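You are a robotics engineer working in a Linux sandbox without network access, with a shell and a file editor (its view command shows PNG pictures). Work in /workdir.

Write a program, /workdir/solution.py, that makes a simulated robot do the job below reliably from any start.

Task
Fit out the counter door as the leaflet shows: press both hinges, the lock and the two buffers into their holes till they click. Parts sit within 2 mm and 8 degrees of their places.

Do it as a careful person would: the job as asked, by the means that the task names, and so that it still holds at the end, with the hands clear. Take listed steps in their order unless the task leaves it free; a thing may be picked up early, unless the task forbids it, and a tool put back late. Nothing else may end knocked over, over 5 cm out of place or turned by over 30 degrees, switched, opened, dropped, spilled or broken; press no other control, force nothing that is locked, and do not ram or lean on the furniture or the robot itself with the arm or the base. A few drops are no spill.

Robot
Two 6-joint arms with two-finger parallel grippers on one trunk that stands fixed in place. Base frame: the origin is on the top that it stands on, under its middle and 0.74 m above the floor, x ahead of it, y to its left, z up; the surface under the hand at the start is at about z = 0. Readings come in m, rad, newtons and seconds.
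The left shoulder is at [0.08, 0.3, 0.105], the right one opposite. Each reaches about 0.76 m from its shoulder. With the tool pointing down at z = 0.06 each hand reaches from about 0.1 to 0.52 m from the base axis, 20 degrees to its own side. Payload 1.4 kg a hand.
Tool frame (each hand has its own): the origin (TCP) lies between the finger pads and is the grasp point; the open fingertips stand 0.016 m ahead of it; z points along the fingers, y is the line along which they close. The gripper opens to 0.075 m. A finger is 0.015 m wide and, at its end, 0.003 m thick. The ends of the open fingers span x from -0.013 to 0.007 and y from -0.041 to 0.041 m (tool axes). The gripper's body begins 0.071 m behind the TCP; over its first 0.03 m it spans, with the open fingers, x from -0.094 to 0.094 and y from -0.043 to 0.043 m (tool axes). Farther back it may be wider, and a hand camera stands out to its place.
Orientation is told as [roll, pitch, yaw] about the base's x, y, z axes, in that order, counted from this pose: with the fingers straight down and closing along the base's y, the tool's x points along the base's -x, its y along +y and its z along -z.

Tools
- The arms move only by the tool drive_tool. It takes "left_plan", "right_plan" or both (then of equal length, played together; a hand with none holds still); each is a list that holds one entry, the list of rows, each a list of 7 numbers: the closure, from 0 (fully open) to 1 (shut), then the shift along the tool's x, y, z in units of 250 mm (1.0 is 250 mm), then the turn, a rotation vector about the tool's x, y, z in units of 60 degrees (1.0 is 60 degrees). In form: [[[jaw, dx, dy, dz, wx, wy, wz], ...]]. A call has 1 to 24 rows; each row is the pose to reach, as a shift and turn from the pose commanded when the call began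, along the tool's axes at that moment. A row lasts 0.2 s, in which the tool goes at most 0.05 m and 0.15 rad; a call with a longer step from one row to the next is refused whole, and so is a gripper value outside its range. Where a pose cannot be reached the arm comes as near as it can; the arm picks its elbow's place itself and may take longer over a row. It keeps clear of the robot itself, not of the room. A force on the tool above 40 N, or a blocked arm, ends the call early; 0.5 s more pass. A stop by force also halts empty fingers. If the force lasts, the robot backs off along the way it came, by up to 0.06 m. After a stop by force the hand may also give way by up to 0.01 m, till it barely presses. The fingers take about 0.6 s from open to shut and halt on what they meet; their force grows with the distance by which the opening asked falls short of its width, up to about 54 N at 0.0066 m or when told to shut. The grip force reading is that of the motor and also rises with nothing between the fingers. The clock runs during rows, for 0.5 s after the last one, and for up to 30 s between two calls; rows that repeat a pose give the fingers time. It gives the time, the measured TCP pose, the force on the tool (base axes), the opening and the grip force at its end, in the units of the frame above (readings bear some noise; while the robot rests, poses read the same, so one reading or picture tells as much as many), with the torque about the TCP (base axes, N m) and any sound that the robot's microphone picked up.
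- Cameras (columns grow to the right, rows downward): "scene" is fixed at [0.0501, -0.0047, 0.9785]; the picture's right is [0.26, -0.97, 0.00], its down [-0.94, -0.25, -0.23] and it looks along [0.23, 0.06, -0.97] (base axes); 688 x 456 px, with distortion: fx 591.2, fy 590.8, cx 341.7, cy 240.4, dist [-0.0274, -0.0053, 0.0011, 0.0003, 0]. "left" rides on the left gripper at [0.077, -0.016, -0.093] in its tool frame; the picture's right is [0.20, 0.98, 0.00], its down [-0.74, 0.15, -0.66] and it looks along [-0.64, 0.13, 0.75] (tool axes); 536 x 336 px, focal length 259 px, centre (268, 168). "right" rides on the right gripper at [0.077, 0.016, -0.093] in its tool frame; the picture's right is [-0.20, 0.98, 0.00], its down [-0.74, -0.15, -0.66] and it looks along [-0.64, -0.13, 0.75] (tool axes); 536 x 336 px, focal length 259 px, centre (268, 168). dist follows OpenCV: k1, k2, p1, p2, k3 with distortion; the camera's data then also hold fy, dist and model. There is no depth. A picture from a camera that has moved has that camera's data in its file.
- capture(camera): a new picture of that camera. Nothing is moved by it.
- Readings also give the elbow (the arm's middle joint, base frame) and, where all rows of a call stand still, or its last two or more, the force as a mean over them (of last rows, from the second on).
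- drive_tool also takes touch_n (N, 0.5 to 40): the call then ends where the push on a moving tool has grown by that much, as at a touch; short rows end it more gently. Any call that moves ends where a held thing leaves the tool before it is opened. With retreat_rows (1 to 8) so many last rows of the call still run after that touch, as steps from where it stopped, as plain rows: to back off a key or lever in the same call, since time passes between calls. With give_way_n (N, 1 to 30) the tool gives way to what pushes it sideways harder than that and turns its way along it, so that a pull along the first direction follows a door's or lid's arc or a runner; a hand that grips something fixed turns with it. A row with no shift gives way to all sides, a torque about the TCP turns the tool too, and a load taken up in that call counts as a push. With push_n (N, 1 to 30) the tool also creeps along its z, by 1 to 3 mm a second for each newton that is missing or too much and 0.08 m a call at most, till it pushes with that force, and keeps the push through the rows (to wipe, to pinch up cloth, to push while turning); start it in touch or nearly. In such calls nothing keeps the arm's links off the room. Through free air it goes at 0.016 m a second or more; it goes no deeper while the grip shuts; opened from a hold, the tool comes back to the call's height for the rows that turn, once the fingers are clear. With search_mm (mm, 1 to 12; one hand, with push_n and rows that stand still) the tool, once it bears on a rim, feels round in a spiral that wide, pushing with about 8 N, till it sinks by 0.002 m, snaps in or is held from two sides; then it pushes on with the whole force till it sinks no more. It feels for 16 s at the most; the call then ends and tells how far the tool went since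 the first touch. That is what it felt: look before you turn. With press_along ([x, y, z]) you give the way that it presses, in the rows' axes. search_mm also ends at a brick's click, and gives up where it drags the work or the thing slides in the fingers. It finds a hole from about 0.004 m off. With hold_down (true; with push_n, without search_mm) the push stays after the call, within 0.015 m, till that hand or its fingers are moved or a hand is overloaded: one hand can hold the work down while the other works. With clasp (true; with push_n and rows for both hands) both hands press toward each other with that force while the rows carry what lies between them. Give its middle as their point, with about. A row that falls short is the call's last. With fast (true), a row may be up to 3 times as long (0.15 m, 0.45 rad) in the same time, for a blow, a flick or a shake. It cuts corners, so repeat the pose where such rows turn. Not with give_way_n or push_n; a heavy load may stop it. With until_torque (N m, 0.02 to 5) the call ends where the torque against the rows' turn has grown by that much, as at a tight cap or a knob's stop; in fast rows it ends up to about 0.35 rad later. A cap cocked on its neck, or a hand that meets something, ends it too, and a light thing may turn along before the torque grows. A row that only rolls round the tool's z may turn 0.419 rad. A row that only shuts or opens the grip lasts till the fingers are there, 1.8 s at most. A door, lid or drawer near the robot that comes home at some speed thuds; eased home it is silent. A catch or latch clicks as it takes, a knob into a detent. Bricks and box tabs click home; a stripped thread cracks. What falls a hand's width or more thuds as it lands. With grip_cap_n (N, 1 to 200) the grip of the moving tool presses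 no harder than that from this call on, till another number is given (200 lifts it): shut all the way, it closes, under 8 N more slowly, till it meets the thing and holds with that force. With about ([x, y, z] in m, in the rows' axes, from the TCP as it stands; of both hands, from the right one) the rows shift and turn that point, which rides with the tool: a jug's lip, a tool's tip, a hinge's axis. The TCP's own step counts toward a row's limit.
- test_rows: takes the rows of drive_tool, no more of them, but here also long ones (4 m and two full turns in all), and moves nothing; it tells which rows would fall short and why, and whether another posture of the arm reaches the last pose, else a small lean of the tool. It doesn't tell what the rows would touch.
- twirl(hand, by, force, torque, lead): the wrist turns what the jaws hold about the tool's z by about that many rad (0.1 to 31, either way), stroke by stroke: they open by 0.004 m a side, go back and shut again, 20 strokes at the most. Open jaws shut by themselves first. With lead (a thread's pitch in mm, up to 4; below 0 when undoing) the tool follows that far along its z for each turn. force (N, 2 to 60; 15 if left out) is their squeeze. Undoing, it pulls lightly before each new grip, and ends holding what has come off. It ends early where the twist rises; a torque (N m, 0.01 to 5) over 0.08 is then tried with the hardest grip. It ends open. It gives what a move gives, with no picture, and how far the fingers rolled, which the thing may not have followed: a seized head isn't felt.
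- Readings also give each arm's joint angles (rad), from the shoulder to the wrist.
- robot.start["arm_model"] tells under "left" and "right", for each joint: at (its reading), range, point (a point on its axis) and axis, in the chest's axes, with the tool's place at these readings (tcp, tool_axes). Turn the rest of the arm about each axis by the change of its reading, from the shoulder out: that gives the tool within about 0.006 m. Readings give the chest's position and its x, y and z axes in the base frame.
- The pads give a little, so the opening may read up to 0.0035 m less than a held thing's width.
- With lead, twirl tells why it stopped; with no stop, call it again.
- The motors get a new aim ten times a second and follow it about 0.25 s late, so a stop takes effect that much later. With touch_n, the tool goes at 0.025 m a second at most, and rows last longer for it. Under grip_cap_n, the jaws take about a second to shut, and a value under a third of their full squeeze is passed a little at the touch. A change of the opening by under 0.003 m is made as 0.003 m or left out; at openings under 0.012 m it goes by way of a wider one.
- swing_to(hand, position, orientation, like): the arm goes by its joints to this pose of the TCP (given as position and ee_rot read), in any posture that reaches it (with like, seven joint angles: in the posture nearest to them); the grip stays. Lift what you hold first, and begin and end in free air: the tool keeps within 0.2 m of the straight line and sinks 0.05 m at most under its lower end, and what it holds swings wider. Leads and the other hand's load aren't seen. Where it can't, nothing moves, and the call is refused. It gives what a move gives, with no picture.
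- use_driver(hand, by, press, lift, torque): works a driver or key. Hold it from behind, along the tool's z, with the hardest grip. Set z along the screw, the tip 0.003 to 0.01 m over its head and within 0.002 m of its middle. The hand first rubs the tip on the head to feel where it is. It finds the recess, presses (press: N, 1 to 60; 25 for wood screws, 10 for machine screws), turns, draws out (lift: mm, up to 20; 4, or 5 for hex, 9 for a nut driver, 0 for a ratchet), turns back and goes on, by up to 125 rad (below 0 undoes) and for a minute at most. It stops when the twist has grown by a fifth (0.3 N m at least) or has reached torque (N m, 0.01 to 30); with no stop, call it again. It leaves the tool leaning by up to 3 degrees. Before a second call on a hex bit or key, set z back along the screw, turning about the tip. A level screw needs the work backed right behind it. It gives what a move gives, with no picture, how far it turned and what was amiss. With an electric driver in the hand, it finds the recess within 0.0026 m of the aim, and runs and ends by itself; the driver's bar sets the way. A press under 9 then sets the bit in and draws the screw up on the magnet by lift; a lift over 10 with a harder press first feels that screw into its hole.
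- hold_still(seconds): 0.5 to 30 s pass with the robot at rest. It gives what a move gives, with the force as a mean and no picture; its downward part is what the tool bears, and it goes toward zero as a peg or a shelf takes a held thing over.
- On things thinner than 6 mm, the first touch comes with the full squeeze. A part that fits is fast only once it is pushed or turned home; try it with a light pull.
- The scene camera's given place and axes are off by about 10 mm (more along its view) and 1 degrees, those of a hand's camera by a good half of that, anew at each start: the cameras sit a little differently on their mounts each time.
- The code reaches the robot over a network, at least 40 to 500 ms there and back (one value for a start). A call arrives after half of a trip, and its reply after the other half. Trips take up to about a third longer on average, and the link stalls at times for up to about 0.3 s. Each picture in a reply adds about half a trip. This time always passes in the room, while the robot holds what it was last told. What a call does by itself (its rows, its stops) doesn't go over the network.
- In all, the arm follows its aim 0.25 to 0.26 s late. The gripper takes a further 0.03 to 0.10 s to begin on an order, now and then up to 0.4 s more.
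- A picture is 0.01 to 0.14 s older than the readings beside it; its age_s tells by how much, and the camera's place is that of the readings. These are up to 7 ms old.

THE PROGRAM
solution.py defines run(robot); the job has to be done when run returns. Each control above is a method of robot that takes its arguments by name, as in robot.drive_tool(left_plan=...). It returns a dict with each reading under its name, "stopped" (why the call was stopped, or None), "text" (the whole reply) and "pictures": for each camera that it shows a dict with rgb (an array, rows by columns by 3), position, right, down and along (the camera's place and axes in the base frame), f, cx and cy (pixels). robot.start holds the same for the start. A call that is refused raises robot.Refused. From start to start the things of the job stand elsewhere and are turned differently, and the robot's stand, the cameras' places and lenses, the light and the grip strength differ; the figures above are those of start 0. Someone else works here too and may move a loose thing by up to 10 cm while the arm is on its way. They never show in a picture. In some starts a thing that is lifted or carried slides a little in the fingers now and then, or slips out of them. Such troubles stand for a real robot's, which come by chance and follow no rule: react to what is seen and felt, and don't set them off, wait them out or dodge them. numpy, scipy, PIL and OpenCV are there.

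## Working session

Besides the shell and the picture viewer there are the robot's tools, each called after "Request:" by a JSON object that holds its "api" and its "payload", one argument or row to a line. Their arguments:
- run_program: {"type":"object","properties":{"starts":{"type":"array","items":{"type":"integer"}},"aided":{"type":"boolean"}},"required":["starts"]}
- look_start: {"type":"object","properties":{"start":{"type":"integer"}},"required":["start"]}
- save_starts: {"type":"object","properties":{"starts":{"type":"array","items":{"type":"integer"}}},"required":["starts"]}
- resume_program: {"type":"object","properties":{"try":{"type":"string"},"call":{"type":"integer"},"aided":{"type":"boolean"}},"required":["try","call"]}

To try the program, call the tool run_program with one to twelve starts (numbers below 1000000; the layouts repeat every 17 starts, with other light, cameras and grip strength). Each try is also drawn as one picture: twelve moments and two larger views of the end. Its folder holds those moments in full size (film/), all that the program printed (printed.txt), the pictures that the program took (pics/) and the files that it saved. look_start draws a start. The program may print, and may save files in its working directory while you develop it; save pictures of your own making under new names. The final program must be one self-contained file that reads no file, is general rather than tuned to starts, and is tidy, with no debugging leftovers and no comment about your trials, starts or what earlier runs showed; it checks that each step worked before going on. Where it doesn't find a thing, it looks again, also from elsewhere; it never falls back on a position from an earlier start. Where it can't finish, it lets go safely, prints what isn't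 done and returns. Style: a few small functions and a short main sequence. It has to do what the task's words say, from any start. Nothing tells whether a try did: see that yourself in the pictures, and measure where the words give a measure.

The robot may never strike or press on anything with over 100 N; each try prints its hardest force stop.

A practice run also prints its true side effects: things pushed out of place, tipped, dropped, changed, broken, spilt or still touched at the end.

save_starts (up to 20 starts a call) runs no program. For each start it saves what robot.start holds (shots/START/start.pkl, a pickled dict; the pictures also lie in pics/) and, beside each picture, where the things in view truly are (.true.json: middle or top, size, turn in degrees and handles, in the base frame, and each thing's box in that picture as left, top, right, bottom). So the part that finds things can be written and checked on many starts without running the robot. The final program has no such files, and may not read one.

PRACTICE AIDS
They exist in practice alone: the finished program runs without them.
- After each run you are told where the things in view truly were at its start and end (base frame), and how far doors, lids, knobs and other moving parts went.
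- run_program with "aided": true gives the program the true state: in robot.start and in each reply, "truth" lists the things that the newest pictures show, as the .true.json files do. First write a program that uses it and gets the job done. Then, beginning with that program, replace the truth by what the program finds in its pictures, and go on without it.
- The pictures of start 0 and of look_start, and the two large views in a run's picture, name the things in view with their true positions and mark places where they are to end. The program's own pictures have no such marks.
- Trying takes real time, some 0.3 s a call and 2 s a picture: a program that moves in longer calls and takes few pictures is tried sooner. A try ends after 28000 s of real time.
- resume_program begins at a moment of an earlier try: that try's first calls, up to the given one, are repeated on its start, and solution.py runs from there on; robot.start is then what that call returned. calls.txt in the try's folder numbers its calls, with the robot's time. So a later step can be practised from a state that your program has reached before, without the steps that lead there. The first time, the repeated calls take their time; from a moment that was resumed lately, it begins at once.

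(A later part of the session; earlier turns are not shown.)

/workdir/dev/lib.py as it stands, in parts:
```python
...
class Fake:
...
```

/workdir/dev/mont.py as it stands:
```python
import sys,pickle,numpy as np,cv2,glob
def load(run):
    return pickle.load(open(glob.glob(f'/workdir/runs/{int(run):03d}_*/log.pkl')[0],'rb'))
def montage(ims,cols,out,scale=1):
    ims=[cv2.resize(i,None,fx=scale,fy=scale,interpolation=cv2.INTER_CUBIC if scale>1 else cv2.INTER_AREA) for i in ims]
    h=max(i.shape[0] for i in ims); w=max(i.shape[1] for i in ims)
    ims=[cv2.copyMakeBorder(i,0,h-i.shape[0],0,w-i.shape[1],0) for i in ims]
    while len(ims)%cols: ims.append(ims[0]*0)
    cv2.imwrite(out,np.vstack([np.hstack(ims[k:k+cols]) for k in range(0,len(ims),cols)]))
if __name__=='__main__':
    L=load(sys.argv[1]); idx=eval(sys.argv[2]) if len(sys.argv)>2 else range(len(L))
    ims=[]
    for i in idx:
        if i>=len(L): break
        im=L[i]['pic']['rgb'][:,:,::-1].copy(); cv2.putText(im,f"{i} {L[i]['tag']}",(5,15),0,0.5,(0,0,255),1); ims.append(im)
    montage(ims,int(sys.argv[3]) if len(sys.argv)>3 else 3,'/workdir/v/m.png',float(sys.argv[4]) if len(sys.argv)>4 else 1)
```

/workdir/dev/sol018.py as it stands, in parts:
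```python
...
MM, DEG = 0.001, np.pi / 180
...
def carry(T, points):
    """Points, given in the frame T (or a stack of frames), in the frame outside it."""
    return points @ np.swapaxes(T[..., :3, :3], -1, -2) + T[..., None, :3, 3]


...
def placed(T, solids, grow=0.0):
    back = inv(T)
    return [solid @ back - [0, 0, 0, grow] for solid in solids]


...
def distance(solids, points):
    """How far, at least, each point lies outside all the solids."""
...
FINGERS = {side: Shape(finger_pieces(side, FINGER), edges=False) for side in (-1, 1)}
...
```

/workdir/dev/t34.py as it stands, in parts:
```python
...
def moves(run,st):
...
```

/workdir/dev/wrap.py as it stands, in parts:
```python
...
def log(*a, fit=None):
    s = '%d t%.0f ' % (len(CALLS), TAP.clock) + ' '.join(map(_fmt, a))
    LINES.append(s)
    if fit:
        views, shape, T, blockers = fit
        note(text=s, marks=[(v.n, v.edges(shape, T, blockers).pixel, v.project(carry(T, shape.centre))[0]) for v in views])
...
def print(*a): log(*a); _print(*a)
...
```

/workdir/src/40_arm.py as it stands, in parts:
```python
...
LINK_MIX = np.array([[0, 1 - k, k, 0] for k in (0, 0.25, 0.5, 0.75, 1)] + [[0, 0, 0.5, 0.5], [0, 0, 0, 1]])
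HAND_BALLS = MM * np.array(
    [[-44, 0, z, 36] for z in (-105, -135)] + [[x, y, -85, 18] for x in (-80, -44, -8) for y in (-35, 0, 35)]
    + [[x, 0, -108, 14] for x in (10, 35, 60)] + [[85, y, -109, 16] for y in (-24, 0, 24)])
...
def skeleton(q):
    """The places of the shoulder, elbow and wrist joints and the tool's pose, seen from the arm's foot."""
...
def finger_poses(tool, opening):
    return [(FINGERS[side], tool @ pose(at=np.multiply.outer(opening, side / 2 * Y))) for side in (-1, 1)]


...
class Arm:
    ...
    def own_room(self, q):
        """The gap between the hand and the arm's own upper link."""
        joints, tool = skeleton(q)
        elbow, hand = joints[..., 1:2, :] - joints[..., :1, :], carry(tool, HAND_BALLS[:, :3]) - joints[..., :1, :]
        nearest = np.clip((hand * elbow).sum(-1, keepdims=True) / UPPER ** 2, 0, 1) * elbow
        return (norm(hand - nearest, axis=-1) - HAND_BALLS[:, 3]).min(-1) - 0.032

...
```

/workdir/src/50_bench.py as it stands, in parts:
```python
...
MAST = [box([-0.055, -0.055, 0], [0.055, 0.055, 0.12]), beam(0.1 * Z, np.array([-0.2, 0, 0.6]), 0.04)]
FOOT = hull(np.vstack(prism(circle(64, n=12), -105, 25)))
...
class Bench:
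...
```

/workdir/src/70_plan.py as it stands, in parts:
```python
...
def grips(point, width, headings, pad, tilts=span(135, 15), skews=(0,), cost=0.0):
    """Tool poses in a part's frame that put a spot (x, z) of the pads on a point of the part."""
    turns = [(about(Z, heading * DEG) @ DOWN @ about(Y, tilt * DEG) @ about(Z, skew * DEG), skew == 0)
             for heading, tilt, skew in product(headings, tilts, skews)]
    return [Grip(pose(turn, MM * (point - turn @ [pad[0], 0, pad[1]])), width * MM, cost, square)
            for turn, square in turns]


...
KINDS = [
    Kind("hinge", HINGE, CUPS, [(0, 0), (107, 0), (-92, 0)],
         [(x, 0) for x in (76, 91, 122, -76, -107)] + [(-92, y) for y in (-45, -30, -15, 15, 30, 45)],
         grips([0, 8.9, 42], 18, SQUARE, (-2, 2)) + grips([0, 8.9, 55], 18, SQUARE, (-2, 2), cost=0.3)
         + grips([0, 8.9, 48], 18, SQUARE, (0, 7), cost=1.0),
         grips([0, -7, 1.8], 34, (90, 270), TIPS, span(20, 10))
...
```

```bash
cd /workdir/dev; cat > t39.py <<'EOF'
from t34 import *
import re
rows=[];good=[]
for f in sorted(glob.glob('/workdir/runs/01[5-9]_start*/log.pkl')):
    run=int(f.split('/')[3][:3]); st=int(f.split('/')[3].split('start')[1])
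    L=pickle.load(open(f,'rb')); r=Fake(); r.start=L['start']; b=Bench(r)
    for m in moves(run,st):
        rep=L['calls'][m['n']][2]; a=b.arms[m['hand']=='right']
        def feats(q):
            j,t=skeleton(q); T=a.plain_foot@t; c=carry(T,HAND_BALLS[:,:3]); fin=np.concatenate([carry(P,g.skin) for g,P in finger_poses(T,.075)],-2)
            foot=placed(a.plain_foot,[FOOT]); J=carry(a.plain_foot,LINK_MIX@j)
            return np.stack([a.own_room(q),(distance(foot,c)-HAND_BALLS[:,3]).min(-1),distance(foot,fin).min(-1),(distance(foot,J)-.042).min(-1),(distance(MAST,c)-HAND_BALLS[:,3]).min(-1),distance(MAST,fin).min(-1),(distance(MAST,J)-.042).min(-1)],-1)/MM
        F=feats(m['aims'])
        if "robot's body" in rep['text']:
            l=[l for l in rep['text'].split('\n') if "robot's body" in l][0]; k=F.min(1).argmin()
            print(run,st,m['n'],m['hand'],(m['aims'][k]/DEG).round(),F.min(0).round(),l[:90])
        elif not m['stopped']: good.append((F.min(0),m['aims'][:,2].max()/DEG))
G=np.array([g for g,_ in good]); print(np.sort(G,0)[:12].round()); print(np.sort([e for _,e in good])[-30:].round())
EOF
python t39.py
```

```text
17 0 1186 right [ 72. -44. 157.  25.  12.  17.] [18. -2. 89. 27. 28. 26. 72.] right hand out of reach, approached as far as the arm can: row 4 (row 4: the arm would mee
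17 0 1188 right [ 72. -44. 157.  25.  12.  17.] [18. -2. 89. 27. 29. 26. 73.] right hand out of reach, approached as far as the arm can: row 4 (row 4: the arm would mee
17 0 1190 right [ 72. -44. 157.  25.  12.  17.] [18. -3. 88. 27. 29. 26. 73.] right hand out of reach, approached as far as the arm can: row 4 (row 4: the arm would mee
17 0 1192 right [ 73. -44. 156.  27.  11.  18.] [18. -2. 90. 33. 30. 28. 73.] right hand out of reach, approached as far as the arm can: row 2 (row 2: the arm would mee
17 0 1194 right [ 73. -44. 156.  27.  11.  18.] [18. -2. 90. 33. 30. 29. 73.] right hand out of reach, approached as far as the arm can: row 2, 3 (row 2: the arm would 
17 0 1202 right [ 73. -48. 158.  25.  14.  17.] [17. -3. 86. 28. 33. 26. 79.] right hand out of reach, approached as far as the arm can: row 4 (row 4: the arm would mee
17 0 1204 right [ 73. -48. 158.  25.  14.  17.] [17. -4. 86. 26. 34. 26. 80.] right hand out of reach, approached as far as the arm can: row 4 (row 4: the arm would mee
17 0 1206 right [ 73. -48. 158.  25.  13.  17.] [17. -4. 85. 25. 34. 27. 80.] right hand out of reach, approached as far as the arm can: row 1 (row 1: the arm would mee
17 0 1208 right [ 74. -47. 156.  27.  12.  18.] [17. -2. 87. 36. 34. 27. 80.] right hand out of reach, approached as far as the arm can: row 2 (row 2: the arm would mee
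17 0 1210 right [ 74. -47. 156.  27.  12.  18.] [17. -2. 87. 36. 34. 27. 79.] right hand out of reach, approached as far as the arm can: row 2, 3 (row 2: the arm would 
17 0 1224 right [ 72. -44. 155.  27.  11.  18.] [16. -3. 88. 35. 31. 30. 74.] right hand out of reach, approached as far as the arm can: row 2, 3 (row 2: the arm would 
17 0 1229 right [ 76. -55. 162.  23.  17.  18.] [18. -6. 80. 22. 40. 35. 93.] right hand out of reach, approached as far as the arm can: row 1 (row 1: the arm would mee
17 0 1231 right [ 76. -56. 163.  22.  18.  18.] [20. -6. 80. 20. 38. 34. 94.] right hand out of reach, approached as far as the arm can: row 1 (row 1: the arm would mee
17 0 1233 right [ 76. -56. 163.  22.  18.  18.] [20. -6. 80. 20. 38. 34. 94.] right hand out of reach, approached as far as the arm can: row 1 (row 1: the arm would mee
17 0 1236 right [ 80. -64. 168.  20.  23.  18.] [23. -7. 74.  5. 40. 30. 99.] right hand out of reach, approached as far as the arm can: row 1 (row 1: the arm would mee
17 0 1238 right [ 81. -65. 169.  19.  24.  19.] [ 24.  -6.  73.   2.  40.  30. 100.] right hand out of reach, approached as far as the arm can: row 1 (row 1: the arm would mee
17 0 1240 right [ 81. -65. 169.  19.  24.  19.] [ 33.  -6.  73.   2.  40.  30. 108.] right hand out of reach, approached as far as the arm can: row 1 (row 1: the arm would mee
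17 0 1242 right [ 75. -55. 158.  27.  14.  18.] [16. -3. 83. 41. 43. 37. 94.] right hand out of reach, approached as far as the arm can: row 3 (row 3: the arm would mee
17 0 1244 right [ 75. -55. 158.  26.  14.  18.] [16. -4. 83. 39. 43. 37. 93.] right hand out of reach, approached as far as the arm can: row 2, 3 (row 2: the arm would 
17 0 1248 right [ 75. -54. 163.  22.  14.  18.] [18. -5. 81. 17. 39. 35. 94.] right hand out of reach, approached as far as the arm can: row 2 (row 2: the arm would mee
18 2 726 right [ 92.  -3. 144.  43.  39. -84.] [100.  82.  70.  81.   3.  19.   3.] right hand out of reach, approached as far as the arm can: row 4 (row 4: the arm would mee
18 4 267 right [ 97. -30. 153.  69.  51. 105.] [ 11.  -3. -10.   6.  84.  73.  85.] right hand out of reach, approached as far as the arm can: row 4 (row 4: the arm would mee
18 6 547 right [ 77. -33. 155.  46.  52.  72.] [44. 20. 28. 22. 71. 77. 77.] right hand out of reach, approached as far as the arm can: row 4 (row 4: the arm would mee
18 6 558 right [ 76. -33. 155.  46.  51.  71.] [45. 20. 29. 23. 71. 77. 76.] right hand out of reach, approached as far as the arm can: row 4 (row 4: the arm would mee
18 6 569 right [ 75. -34. 156.  43.  51.  68.] [48. 20. 32. 23. 70. 80. 76.] right hand out of reach, approached as far as the arm can: row 4 (row 4: the arm would mee
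18 6 796 right [ 70. -35. 157.  37.  49.  59.] [55. 19. 44. 28. 76. 90. 77.] right hand out of reach, approached as far as the arm can: row 4 (row 4: the arm would mee
18 6 808 right [ 69. -36. 158.  36.  49.  57.] [53. 15. 44. 27. 76. 89. 79.] right hand out of reach, approached as far as the arm can: row 4 (row 4: the arm would mee
18 6 820 right [ 67. -36. 158.  33.  48.  54.] [52. 13. 49. 30. 81. 93. 79.] right hand out of reach, approached as far as the arm can: row 4 (row 4: the arm would mee
18 6 833 right [ 69. -37. 158.  35.  48.  56.] [52. 14. 45. 26. 76. 88. 80.] right hand out of reach, approached as far as the arm can: row 4 (row 4: the arm would mee
18 6 839 right [ 83. -15. 155.  61.  33. -65.] [ 15.  -1. -15.  24.  41.  69.  32.] right hand out of reach, approached as far as the arm can: row 4 (row 4: the arm would mee
19 19 207 left [-94. -24. 154.  53. -34.  83.] [36. 20.  9. 30. 19. 24. 47.] left hand out of reach, approached as far as the arm can: row 10 (row 10: the arm would me
19 19 209 left [-94. -22. 158.  42. -37.  77.] [48. 33. 26. 33. 41. 27. 65.] left hand out of reach, approached as far as the arm can: row 1 (row 1: the arm would meet
19 27 206 left [-98.  -4. 150.  39. -43.  88.] [89. 64. 51. 64. 13.  3. 18.] left hand out of reach, approached as far as the arm can: row 3 (row 3: the arm would meet
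19 27 210 left [-98.  -5. 150.  39. -42.  87.] [89. 66. 54. 67. 10.  1. 14.] left hand out of reach, approached as far as the arm can: row 9 (row 9: the arm would meet
19 27 216 left [-98.  -5. 150.  39. -41.  87.] [89. 66. 54. 66.  9.  0. 13.] left hand out of reach, approached as far as the arm can: row 13 (row 13: the arm would me
[[  5.  -7. -13.   6.  -7.  -1.  -5.]
 [  8.  -7. -13.   6.  -7.  -1.  -4.]
 [  9.  -6. -11.   6.  -7.  -0.  -4.]
 [ 11.  -5. -11.   7.  -2.  -0.  -4.]
 [ 11.  -4. -11.   8.  -2.   0.  -4.]
 [ 11.  -4. -11.  10.  -2.   1.  -4.]
 [ 11.  -3. -11.  10.  -2.   1.  -4.]
 [ 11.  -3. -11.  10.  -1.   1.  -4.]
 [ 11.  -3. -11.  10.  -1.   1.  -3.]
 [ 11.  -3. -11.  12.  -1.   1.  -3.]
 [ 12.  -3. -11.  14.  -1.   1.  -3.]
 [ 12.  -3. -11.  14.  -1.   1.  -3.]]
[158. 158. 158. 158. 158. 158. 158. 158. 158. 158. 158. 158. 158. 158. 158. 158. 158. 158. 158. 158. 159. 159. 159. 159. 160. 160. 160. 160. 160. 160.]
```

```bash
cd /workdir/dev; cat truthworld.py; python t33.py; python - <<'EOF'
from lib import *
for k in KINDS:
    print(k.name,len(k.grips.hold))
k=KINDS[2]
for h,w,c,s in zip(*k.grips):
    print('%.0f'%(np.arccos(np.clip(-h[2,2],-1,1))/DEG*np.sign(h[2,0])),w,c,s,'low %.1f'%(carry(h,FINGERS[1].skin)[:,2].min()/MM),end=' | ')
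EOF
```

```text
def leaflet_solids(T):
    return placed(T, [hull(np.array([[x, y, z] for x in (-0.215, 0.215) for y, z in ((-0.005, 0), (0.15, 0.27), (0.2, 0.27), (0.2, 0))]))])
def from_truth(bench, things):
    bench.boards, bench.parts = [], []
    for t in things:
        R = about(Z, t['yaw'] * DEG); c = np.array(t['centre'])
        if 'blank' in t['name']: bench.door = Thing('door', DOOR, pose(R, [c[0], c[1], SLAB_TOP]))
        if 'parts board' in t['name']: bench.boards.append(Thing('board', BOARD, pose(R, [c[0], c[1], SLAB_TOP])))
        if 'leaflet' in t['name']: bench.leaflet = leaflet_solids(pose(R, [c[0], c[1], 0]) @ pose(at=[0, -0.0965, 0]))
0 buffer [ 0.22 -0.25  0.01] to slab 11.1  part -0.5 leaflet 231
     left 12 of 121 tilt -33 0.0158 {'table': -1.9, 'slabs': -1.2, 'mast': 71.8, 'leaf': 133.0, 'parts': 143.9}
     right 60 of 121 tilt -0 0.022 {'table': 1.8, 'slabs': -1.1, 'mast': 4.5, 'leaf': 4.5, 'parts': 4.5}
1 lock [0.11 0.01 0.01] to slab 11.2  part -2.0 leaflet 219
     left 32 of 54 tilt 15 0.0394 {'table': 17.8, 'slabs': -0.2, 'mast': 12.4, 'leaf': 131.1, 'parts': 125.2}
     right 34 of 54 tilt 0 0.044 {'table': 18.0, 'slabs': -0.0, 'mast': 0.3, 'leaf': 133.2, 'parts': 112.8}
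1 buffer [0.55 0.35 0.01] to slab 14.7  part 3.1 leaflet 173
     left 36 of 121 tilt -15 0.022 {'table': -1.8, 'slabs': -1.7, 'mast': 114.1, 'leaf': 114.1, 'parts': 114.1}
3 buffer [0.27 0.32 0.01] to slab 8.0  part 0.1 leaflet 185
     left 55 of 120 tilt 38 0.0158 {'table': 1.5, 'slabs': -0.0, 'mast': 97.6, 'leaf': 97.6, 'parts': 97.6}
     right 15 of 120 tilt -45 0.0158 {'table': 2.3, 'slabs': -5.0, 'mast': 57.5, 'leaf': 146.0, 'parts': 146.0}
12 hinge [0.64 0.27 0.01] to slab 14.6  part 3.8 leaflet 125
12 buffer [0.56 0.34 0.01] to slab 10.4  part 2.5 leaflet 150
     left 37 of 120 tilt -52 0.0158 {'table': -1.0, 'slabs': -4.0, 'mast': 111.1, 'leaf': 111.1, 'parts': 111.1}
12 buffer [ 0.06 -0.08  0.01] to slab 7.4  part -0.5 leaflet 213
     left 49 of 120 tilt -45 0.0158 {'table': 2.3, 'slabs': -5.0, 'mast': -5.4, 'leaf': 127.1, 'parts': 127.1}
     right 53 of 120 tilt -45 0.0158 {'table': -2.8, 'slabs': -5.0, 'mast': -2.8, 'leaf': -2.8, 'parts': -2.8}
13 buffer [0.22 0.36 0.01] to slab 13.1  part 1.8 leaflet 222
     left 61 of 121 tilt -0 0.022 {'table': 1.8, 'slabs': -1.1, 'mast': 10.5, 'leaf': 10.5, 'parts': 10.5}
     right 1 of 121 tilt -60 0.022 {'table': -24.6, 'slabs': -6.1, 'mast': 54.9, 'leaf': 144.1, 'parts': 145.9}
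15 buffer [ 0.29 -0.44  0.01] to slab 10.3  part -1.2 leaflet 168
     right 67 of 121 tilt 0 0.022 {'table': 1.8, 'slabs': -1.1, 'mast': 120.3, 'leaf': 120.3, 'parts': 120.3}
16 buffer [ 0.36 -0.33  0.01] to slab 9.6  part -1.4 leaflet 99
     left 4 of 121 tilt -56 0.0158 {'table': -15.6, 'slabs': -22.6, 'mast': 64.9, 'leaf': 89.0, 'parts': 155.4}
     right 63 of 121 tilt 0 0.022 {'table': 1.8, 'slabs': -0.2, 'mast': 136.7, 'leaf': 81.0, 'parts': 136.7}
hinge 183
lock 114
buffer 34
-30 0.0158 0.0 True low -2.0 | -15 0.0158 0.0 True low -0.7 | 0 0.0158 0.0 True low 1.0 | 15 0.0158 0.0 True low -0.9 | 30 0.0158 0.0 True low -2.4 | 35 0.0158 0.0 True low -3.3 | 39 0.0158 0.0 True low -4.3 | 45 0.0158 0.0 True low -16.1 | 60 0.0158 0.0 True low -44.4 | -39 0.0158 14.0 True low -1.6 | -45 0.0158 14.0 True low -2.0 | -52 0.0158 14.0 True low -2.4 | -60 0.0158 14.0 True low -2.7 | -105 0.0158 0.0 True low -23.8 | -90 0.0158 0.0 True low -4.0 | -75 0.0158 0.0 True low -4.7 | 75 0.0158 0.0 True low -67.9 | 90 0.0158 0.0 True low -87.0 | 105 0.0158 0.0 True low -103.9 | 120 0.0158 0.0 True low -119.2 | 128 0.0158 0.0 True low -121.4 | 135 0.0158 0.0 True low -121.3 | -135 0.0158 0.0 True low -60.4 | -142 0.0158 0.0 True low -66.3 | -90 0.022 2.0 False low -25.4 | -90 0.022 2.0 False low -18.4 | -90 0.022 2.0 False low -4.3 | -90 0.022 2.0 False low -1.7 | -90 0.022 2.0 False low 2.0 | 90 0.022 2.0 False low -41.8 | 90 0.022 2.0 False low -77.0 | 90 0.022 2.0 False low -92.0 | 90 0.022 2.0 False low -67.9 | 90 0.022 2.0 False low -25.0 | 
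```

```bash
cd /workdir/dev; python - <<'EOF'
from t32 import *
for st in (12,29,15,32):
  seen=[]
  for f in glob.glob(f'/workdir/shots/{st}/pics/*.true.json'):
    t=json.load(open(f)); t=t if isinstance(t,list) else t['things']
    for x in t:
        k=(x['name'],tuple(np.round(x['centre'],3)))
        if k not in seen: seen.append(k); print(st,x['name'][:22],np.round(x['centre'],3),'yaw',x['yaw'],'tilt',x['tilt'],x['size'])
ims=[cv2.resize(cv2.imread(f'/workdir/shots/{s}/pics/000_scene.png'),None,fx=1.4,fy=1.4) for s in (12,15)]
cv2.imwrite('/workdir/v/m.png',np.hstack(ims))
EOF
```

```text
12 counter door blank [0.27 0.1  0.01] yaw 146.0 tilt 0 [0.32, 0.2, 0.018]
12 concealed hinge [0.64 0.27 0.01] yaw -168.0 tilt 106 [0.062, 0.037, 0.08]
12 concealed hinge [ 0.22 -0.19  0.02] yaw -163.0 tilt 91 [0.062, 0.037, 0.08]
12 brass cupboard lock [ 0.14 -0.08  0.02] yaw -51.0 tilt 0 [0.04, 0.044, 0.03]
12 door buffer [0.56 0.34 0.01] yaw -19.0 tilt 180 [0.016, 0.016, 0.02]
12 door buffer [ 0.06 -0.08  0.01] yaw 49.0 tilt 180 [0.016, 0.016, 0.02]
12 hinge parts board [0.52 0.28 0.01] yaw -135.0 tilt 0 [0.125, 0.18, 0.018]
12 counter door leaflet [ 0.52 -0.09  0.13] yaw -134.0 tilt 0 [0.42, 0.193, 0.265]
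12 lock parts board [ 0.15 -0.13  0.01] yaw -141.0 tilt 0 [0.125, 0.18, 0.018]
29 counter door blank [0.27 0.1  0.01] yaw 146.0 tilt 0 [0.32, 0.2, 0.018]
29 concealed hinge [0.64 0.27 0.01] yaw -168.0 tilt 106 [0.062, 0.037, 0.08]
29 concealed hinge [ 0.22 -0.19  0.02] yaw -163.0 tilt 91 [0.062, 0.037, 0.08]
29 brass cupboard lock [ 0.14 -0.08  0.02] yaw -51.0 tilt 0 [0.04, 0.044, 0.03]
29 door buffer [0.56 0.34 0.01] yaw -19.0 tilt 180 [0.016, 0.016, 0.02]
29 door buffer [ 0.06 -0.08  0.01] yaw 50.0 tilt 180 [0.016, 0.016, 0.02]
29 hinge parts board [0.52 0.28 0.01] yaw -135.0 tilt 0 [0.125, 0.18, 0.018]
29 counter door leaflet [ 0.52 -0.09  0.13] yaw -134.0 tilt 0 [0.42, 0.193, 0.265]
29 lock parts board [ 0.15 -0.13  0.01] yaw -141.0 tilt 0 [0.125, 0.18, 0.018]
15 counter door blank [ 0.27 -0.1   0.01] yaw 15.0 tilt 0 [0.32, 0.2, 0.018]
15 concealed hinge [0.38 0.19 0.05] yaw 30.0 tilt 1 [0.062, 0.037, 0.08]
15 concealed hinge [ 0.41 -0.38  0.02] yaw -127.0 tilt 91 [0.062, 0.037, 0.08]
15 door buffer [0.21 0.17 0.01] yaw 34.0 tilt 90 [0.016, 0.016, 0.02]
15 door buffer [ 0.29 -0.44  0.01] yaw -141.0 tilt 90 [0.016, 0.016, 0.02]
15 lock parts board [ 0.32 -0.36  0.01] yaw -92.0 tilt 0 [0.125, 0.18, 0.018]
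15 hinge parts board [0.34 0.17 0.01] yaw -60.0 tilt 0 [0.125, 0.18, 0.018]
15 counter door leaflet [ 0.58 -0.1   0.13] yaw -90.0 tilt 0 [0.42, 0.193, 0.265]
32 counter door blank [ 0.27 -0.1   0.01] yaw 15.0 tilt 0 [0.32, 0.2, 0.018]
32 concealed hinge [0.38 0.19 0.05] yaw 30.0 tilt 1 [0.062, 0.037, 0.08]
32 concealed hinge [ 0.41 -0.38  0.02] yaw -127.0 tilt 91 [0.062, 0.037, 0.08]
32 brass cupboard lock [ 0.22 -0.34  0.01] yaw 151.0 tilt 4 [0.04, 0.044, 0.03]
32 door buffer [0.21 0.17 0.01] yaw 34.0 tilt 90 [0.016, 0.016, 0.02]
32 lock parts board [ 0.32 -0.36  0.01] yaw -92.0 tilt 0 [0.125, 0.18, 0.018]
32 hinge parts board [0.34 0.17 0.01] yaw -60.0 tilt 0 [0.125, 0.18, 0.018]
32 counter door leaflet [ 0.58 -0.1   0.13] yaw -90.0 tilt 0 [0.42, 0.193, 0.265]
```

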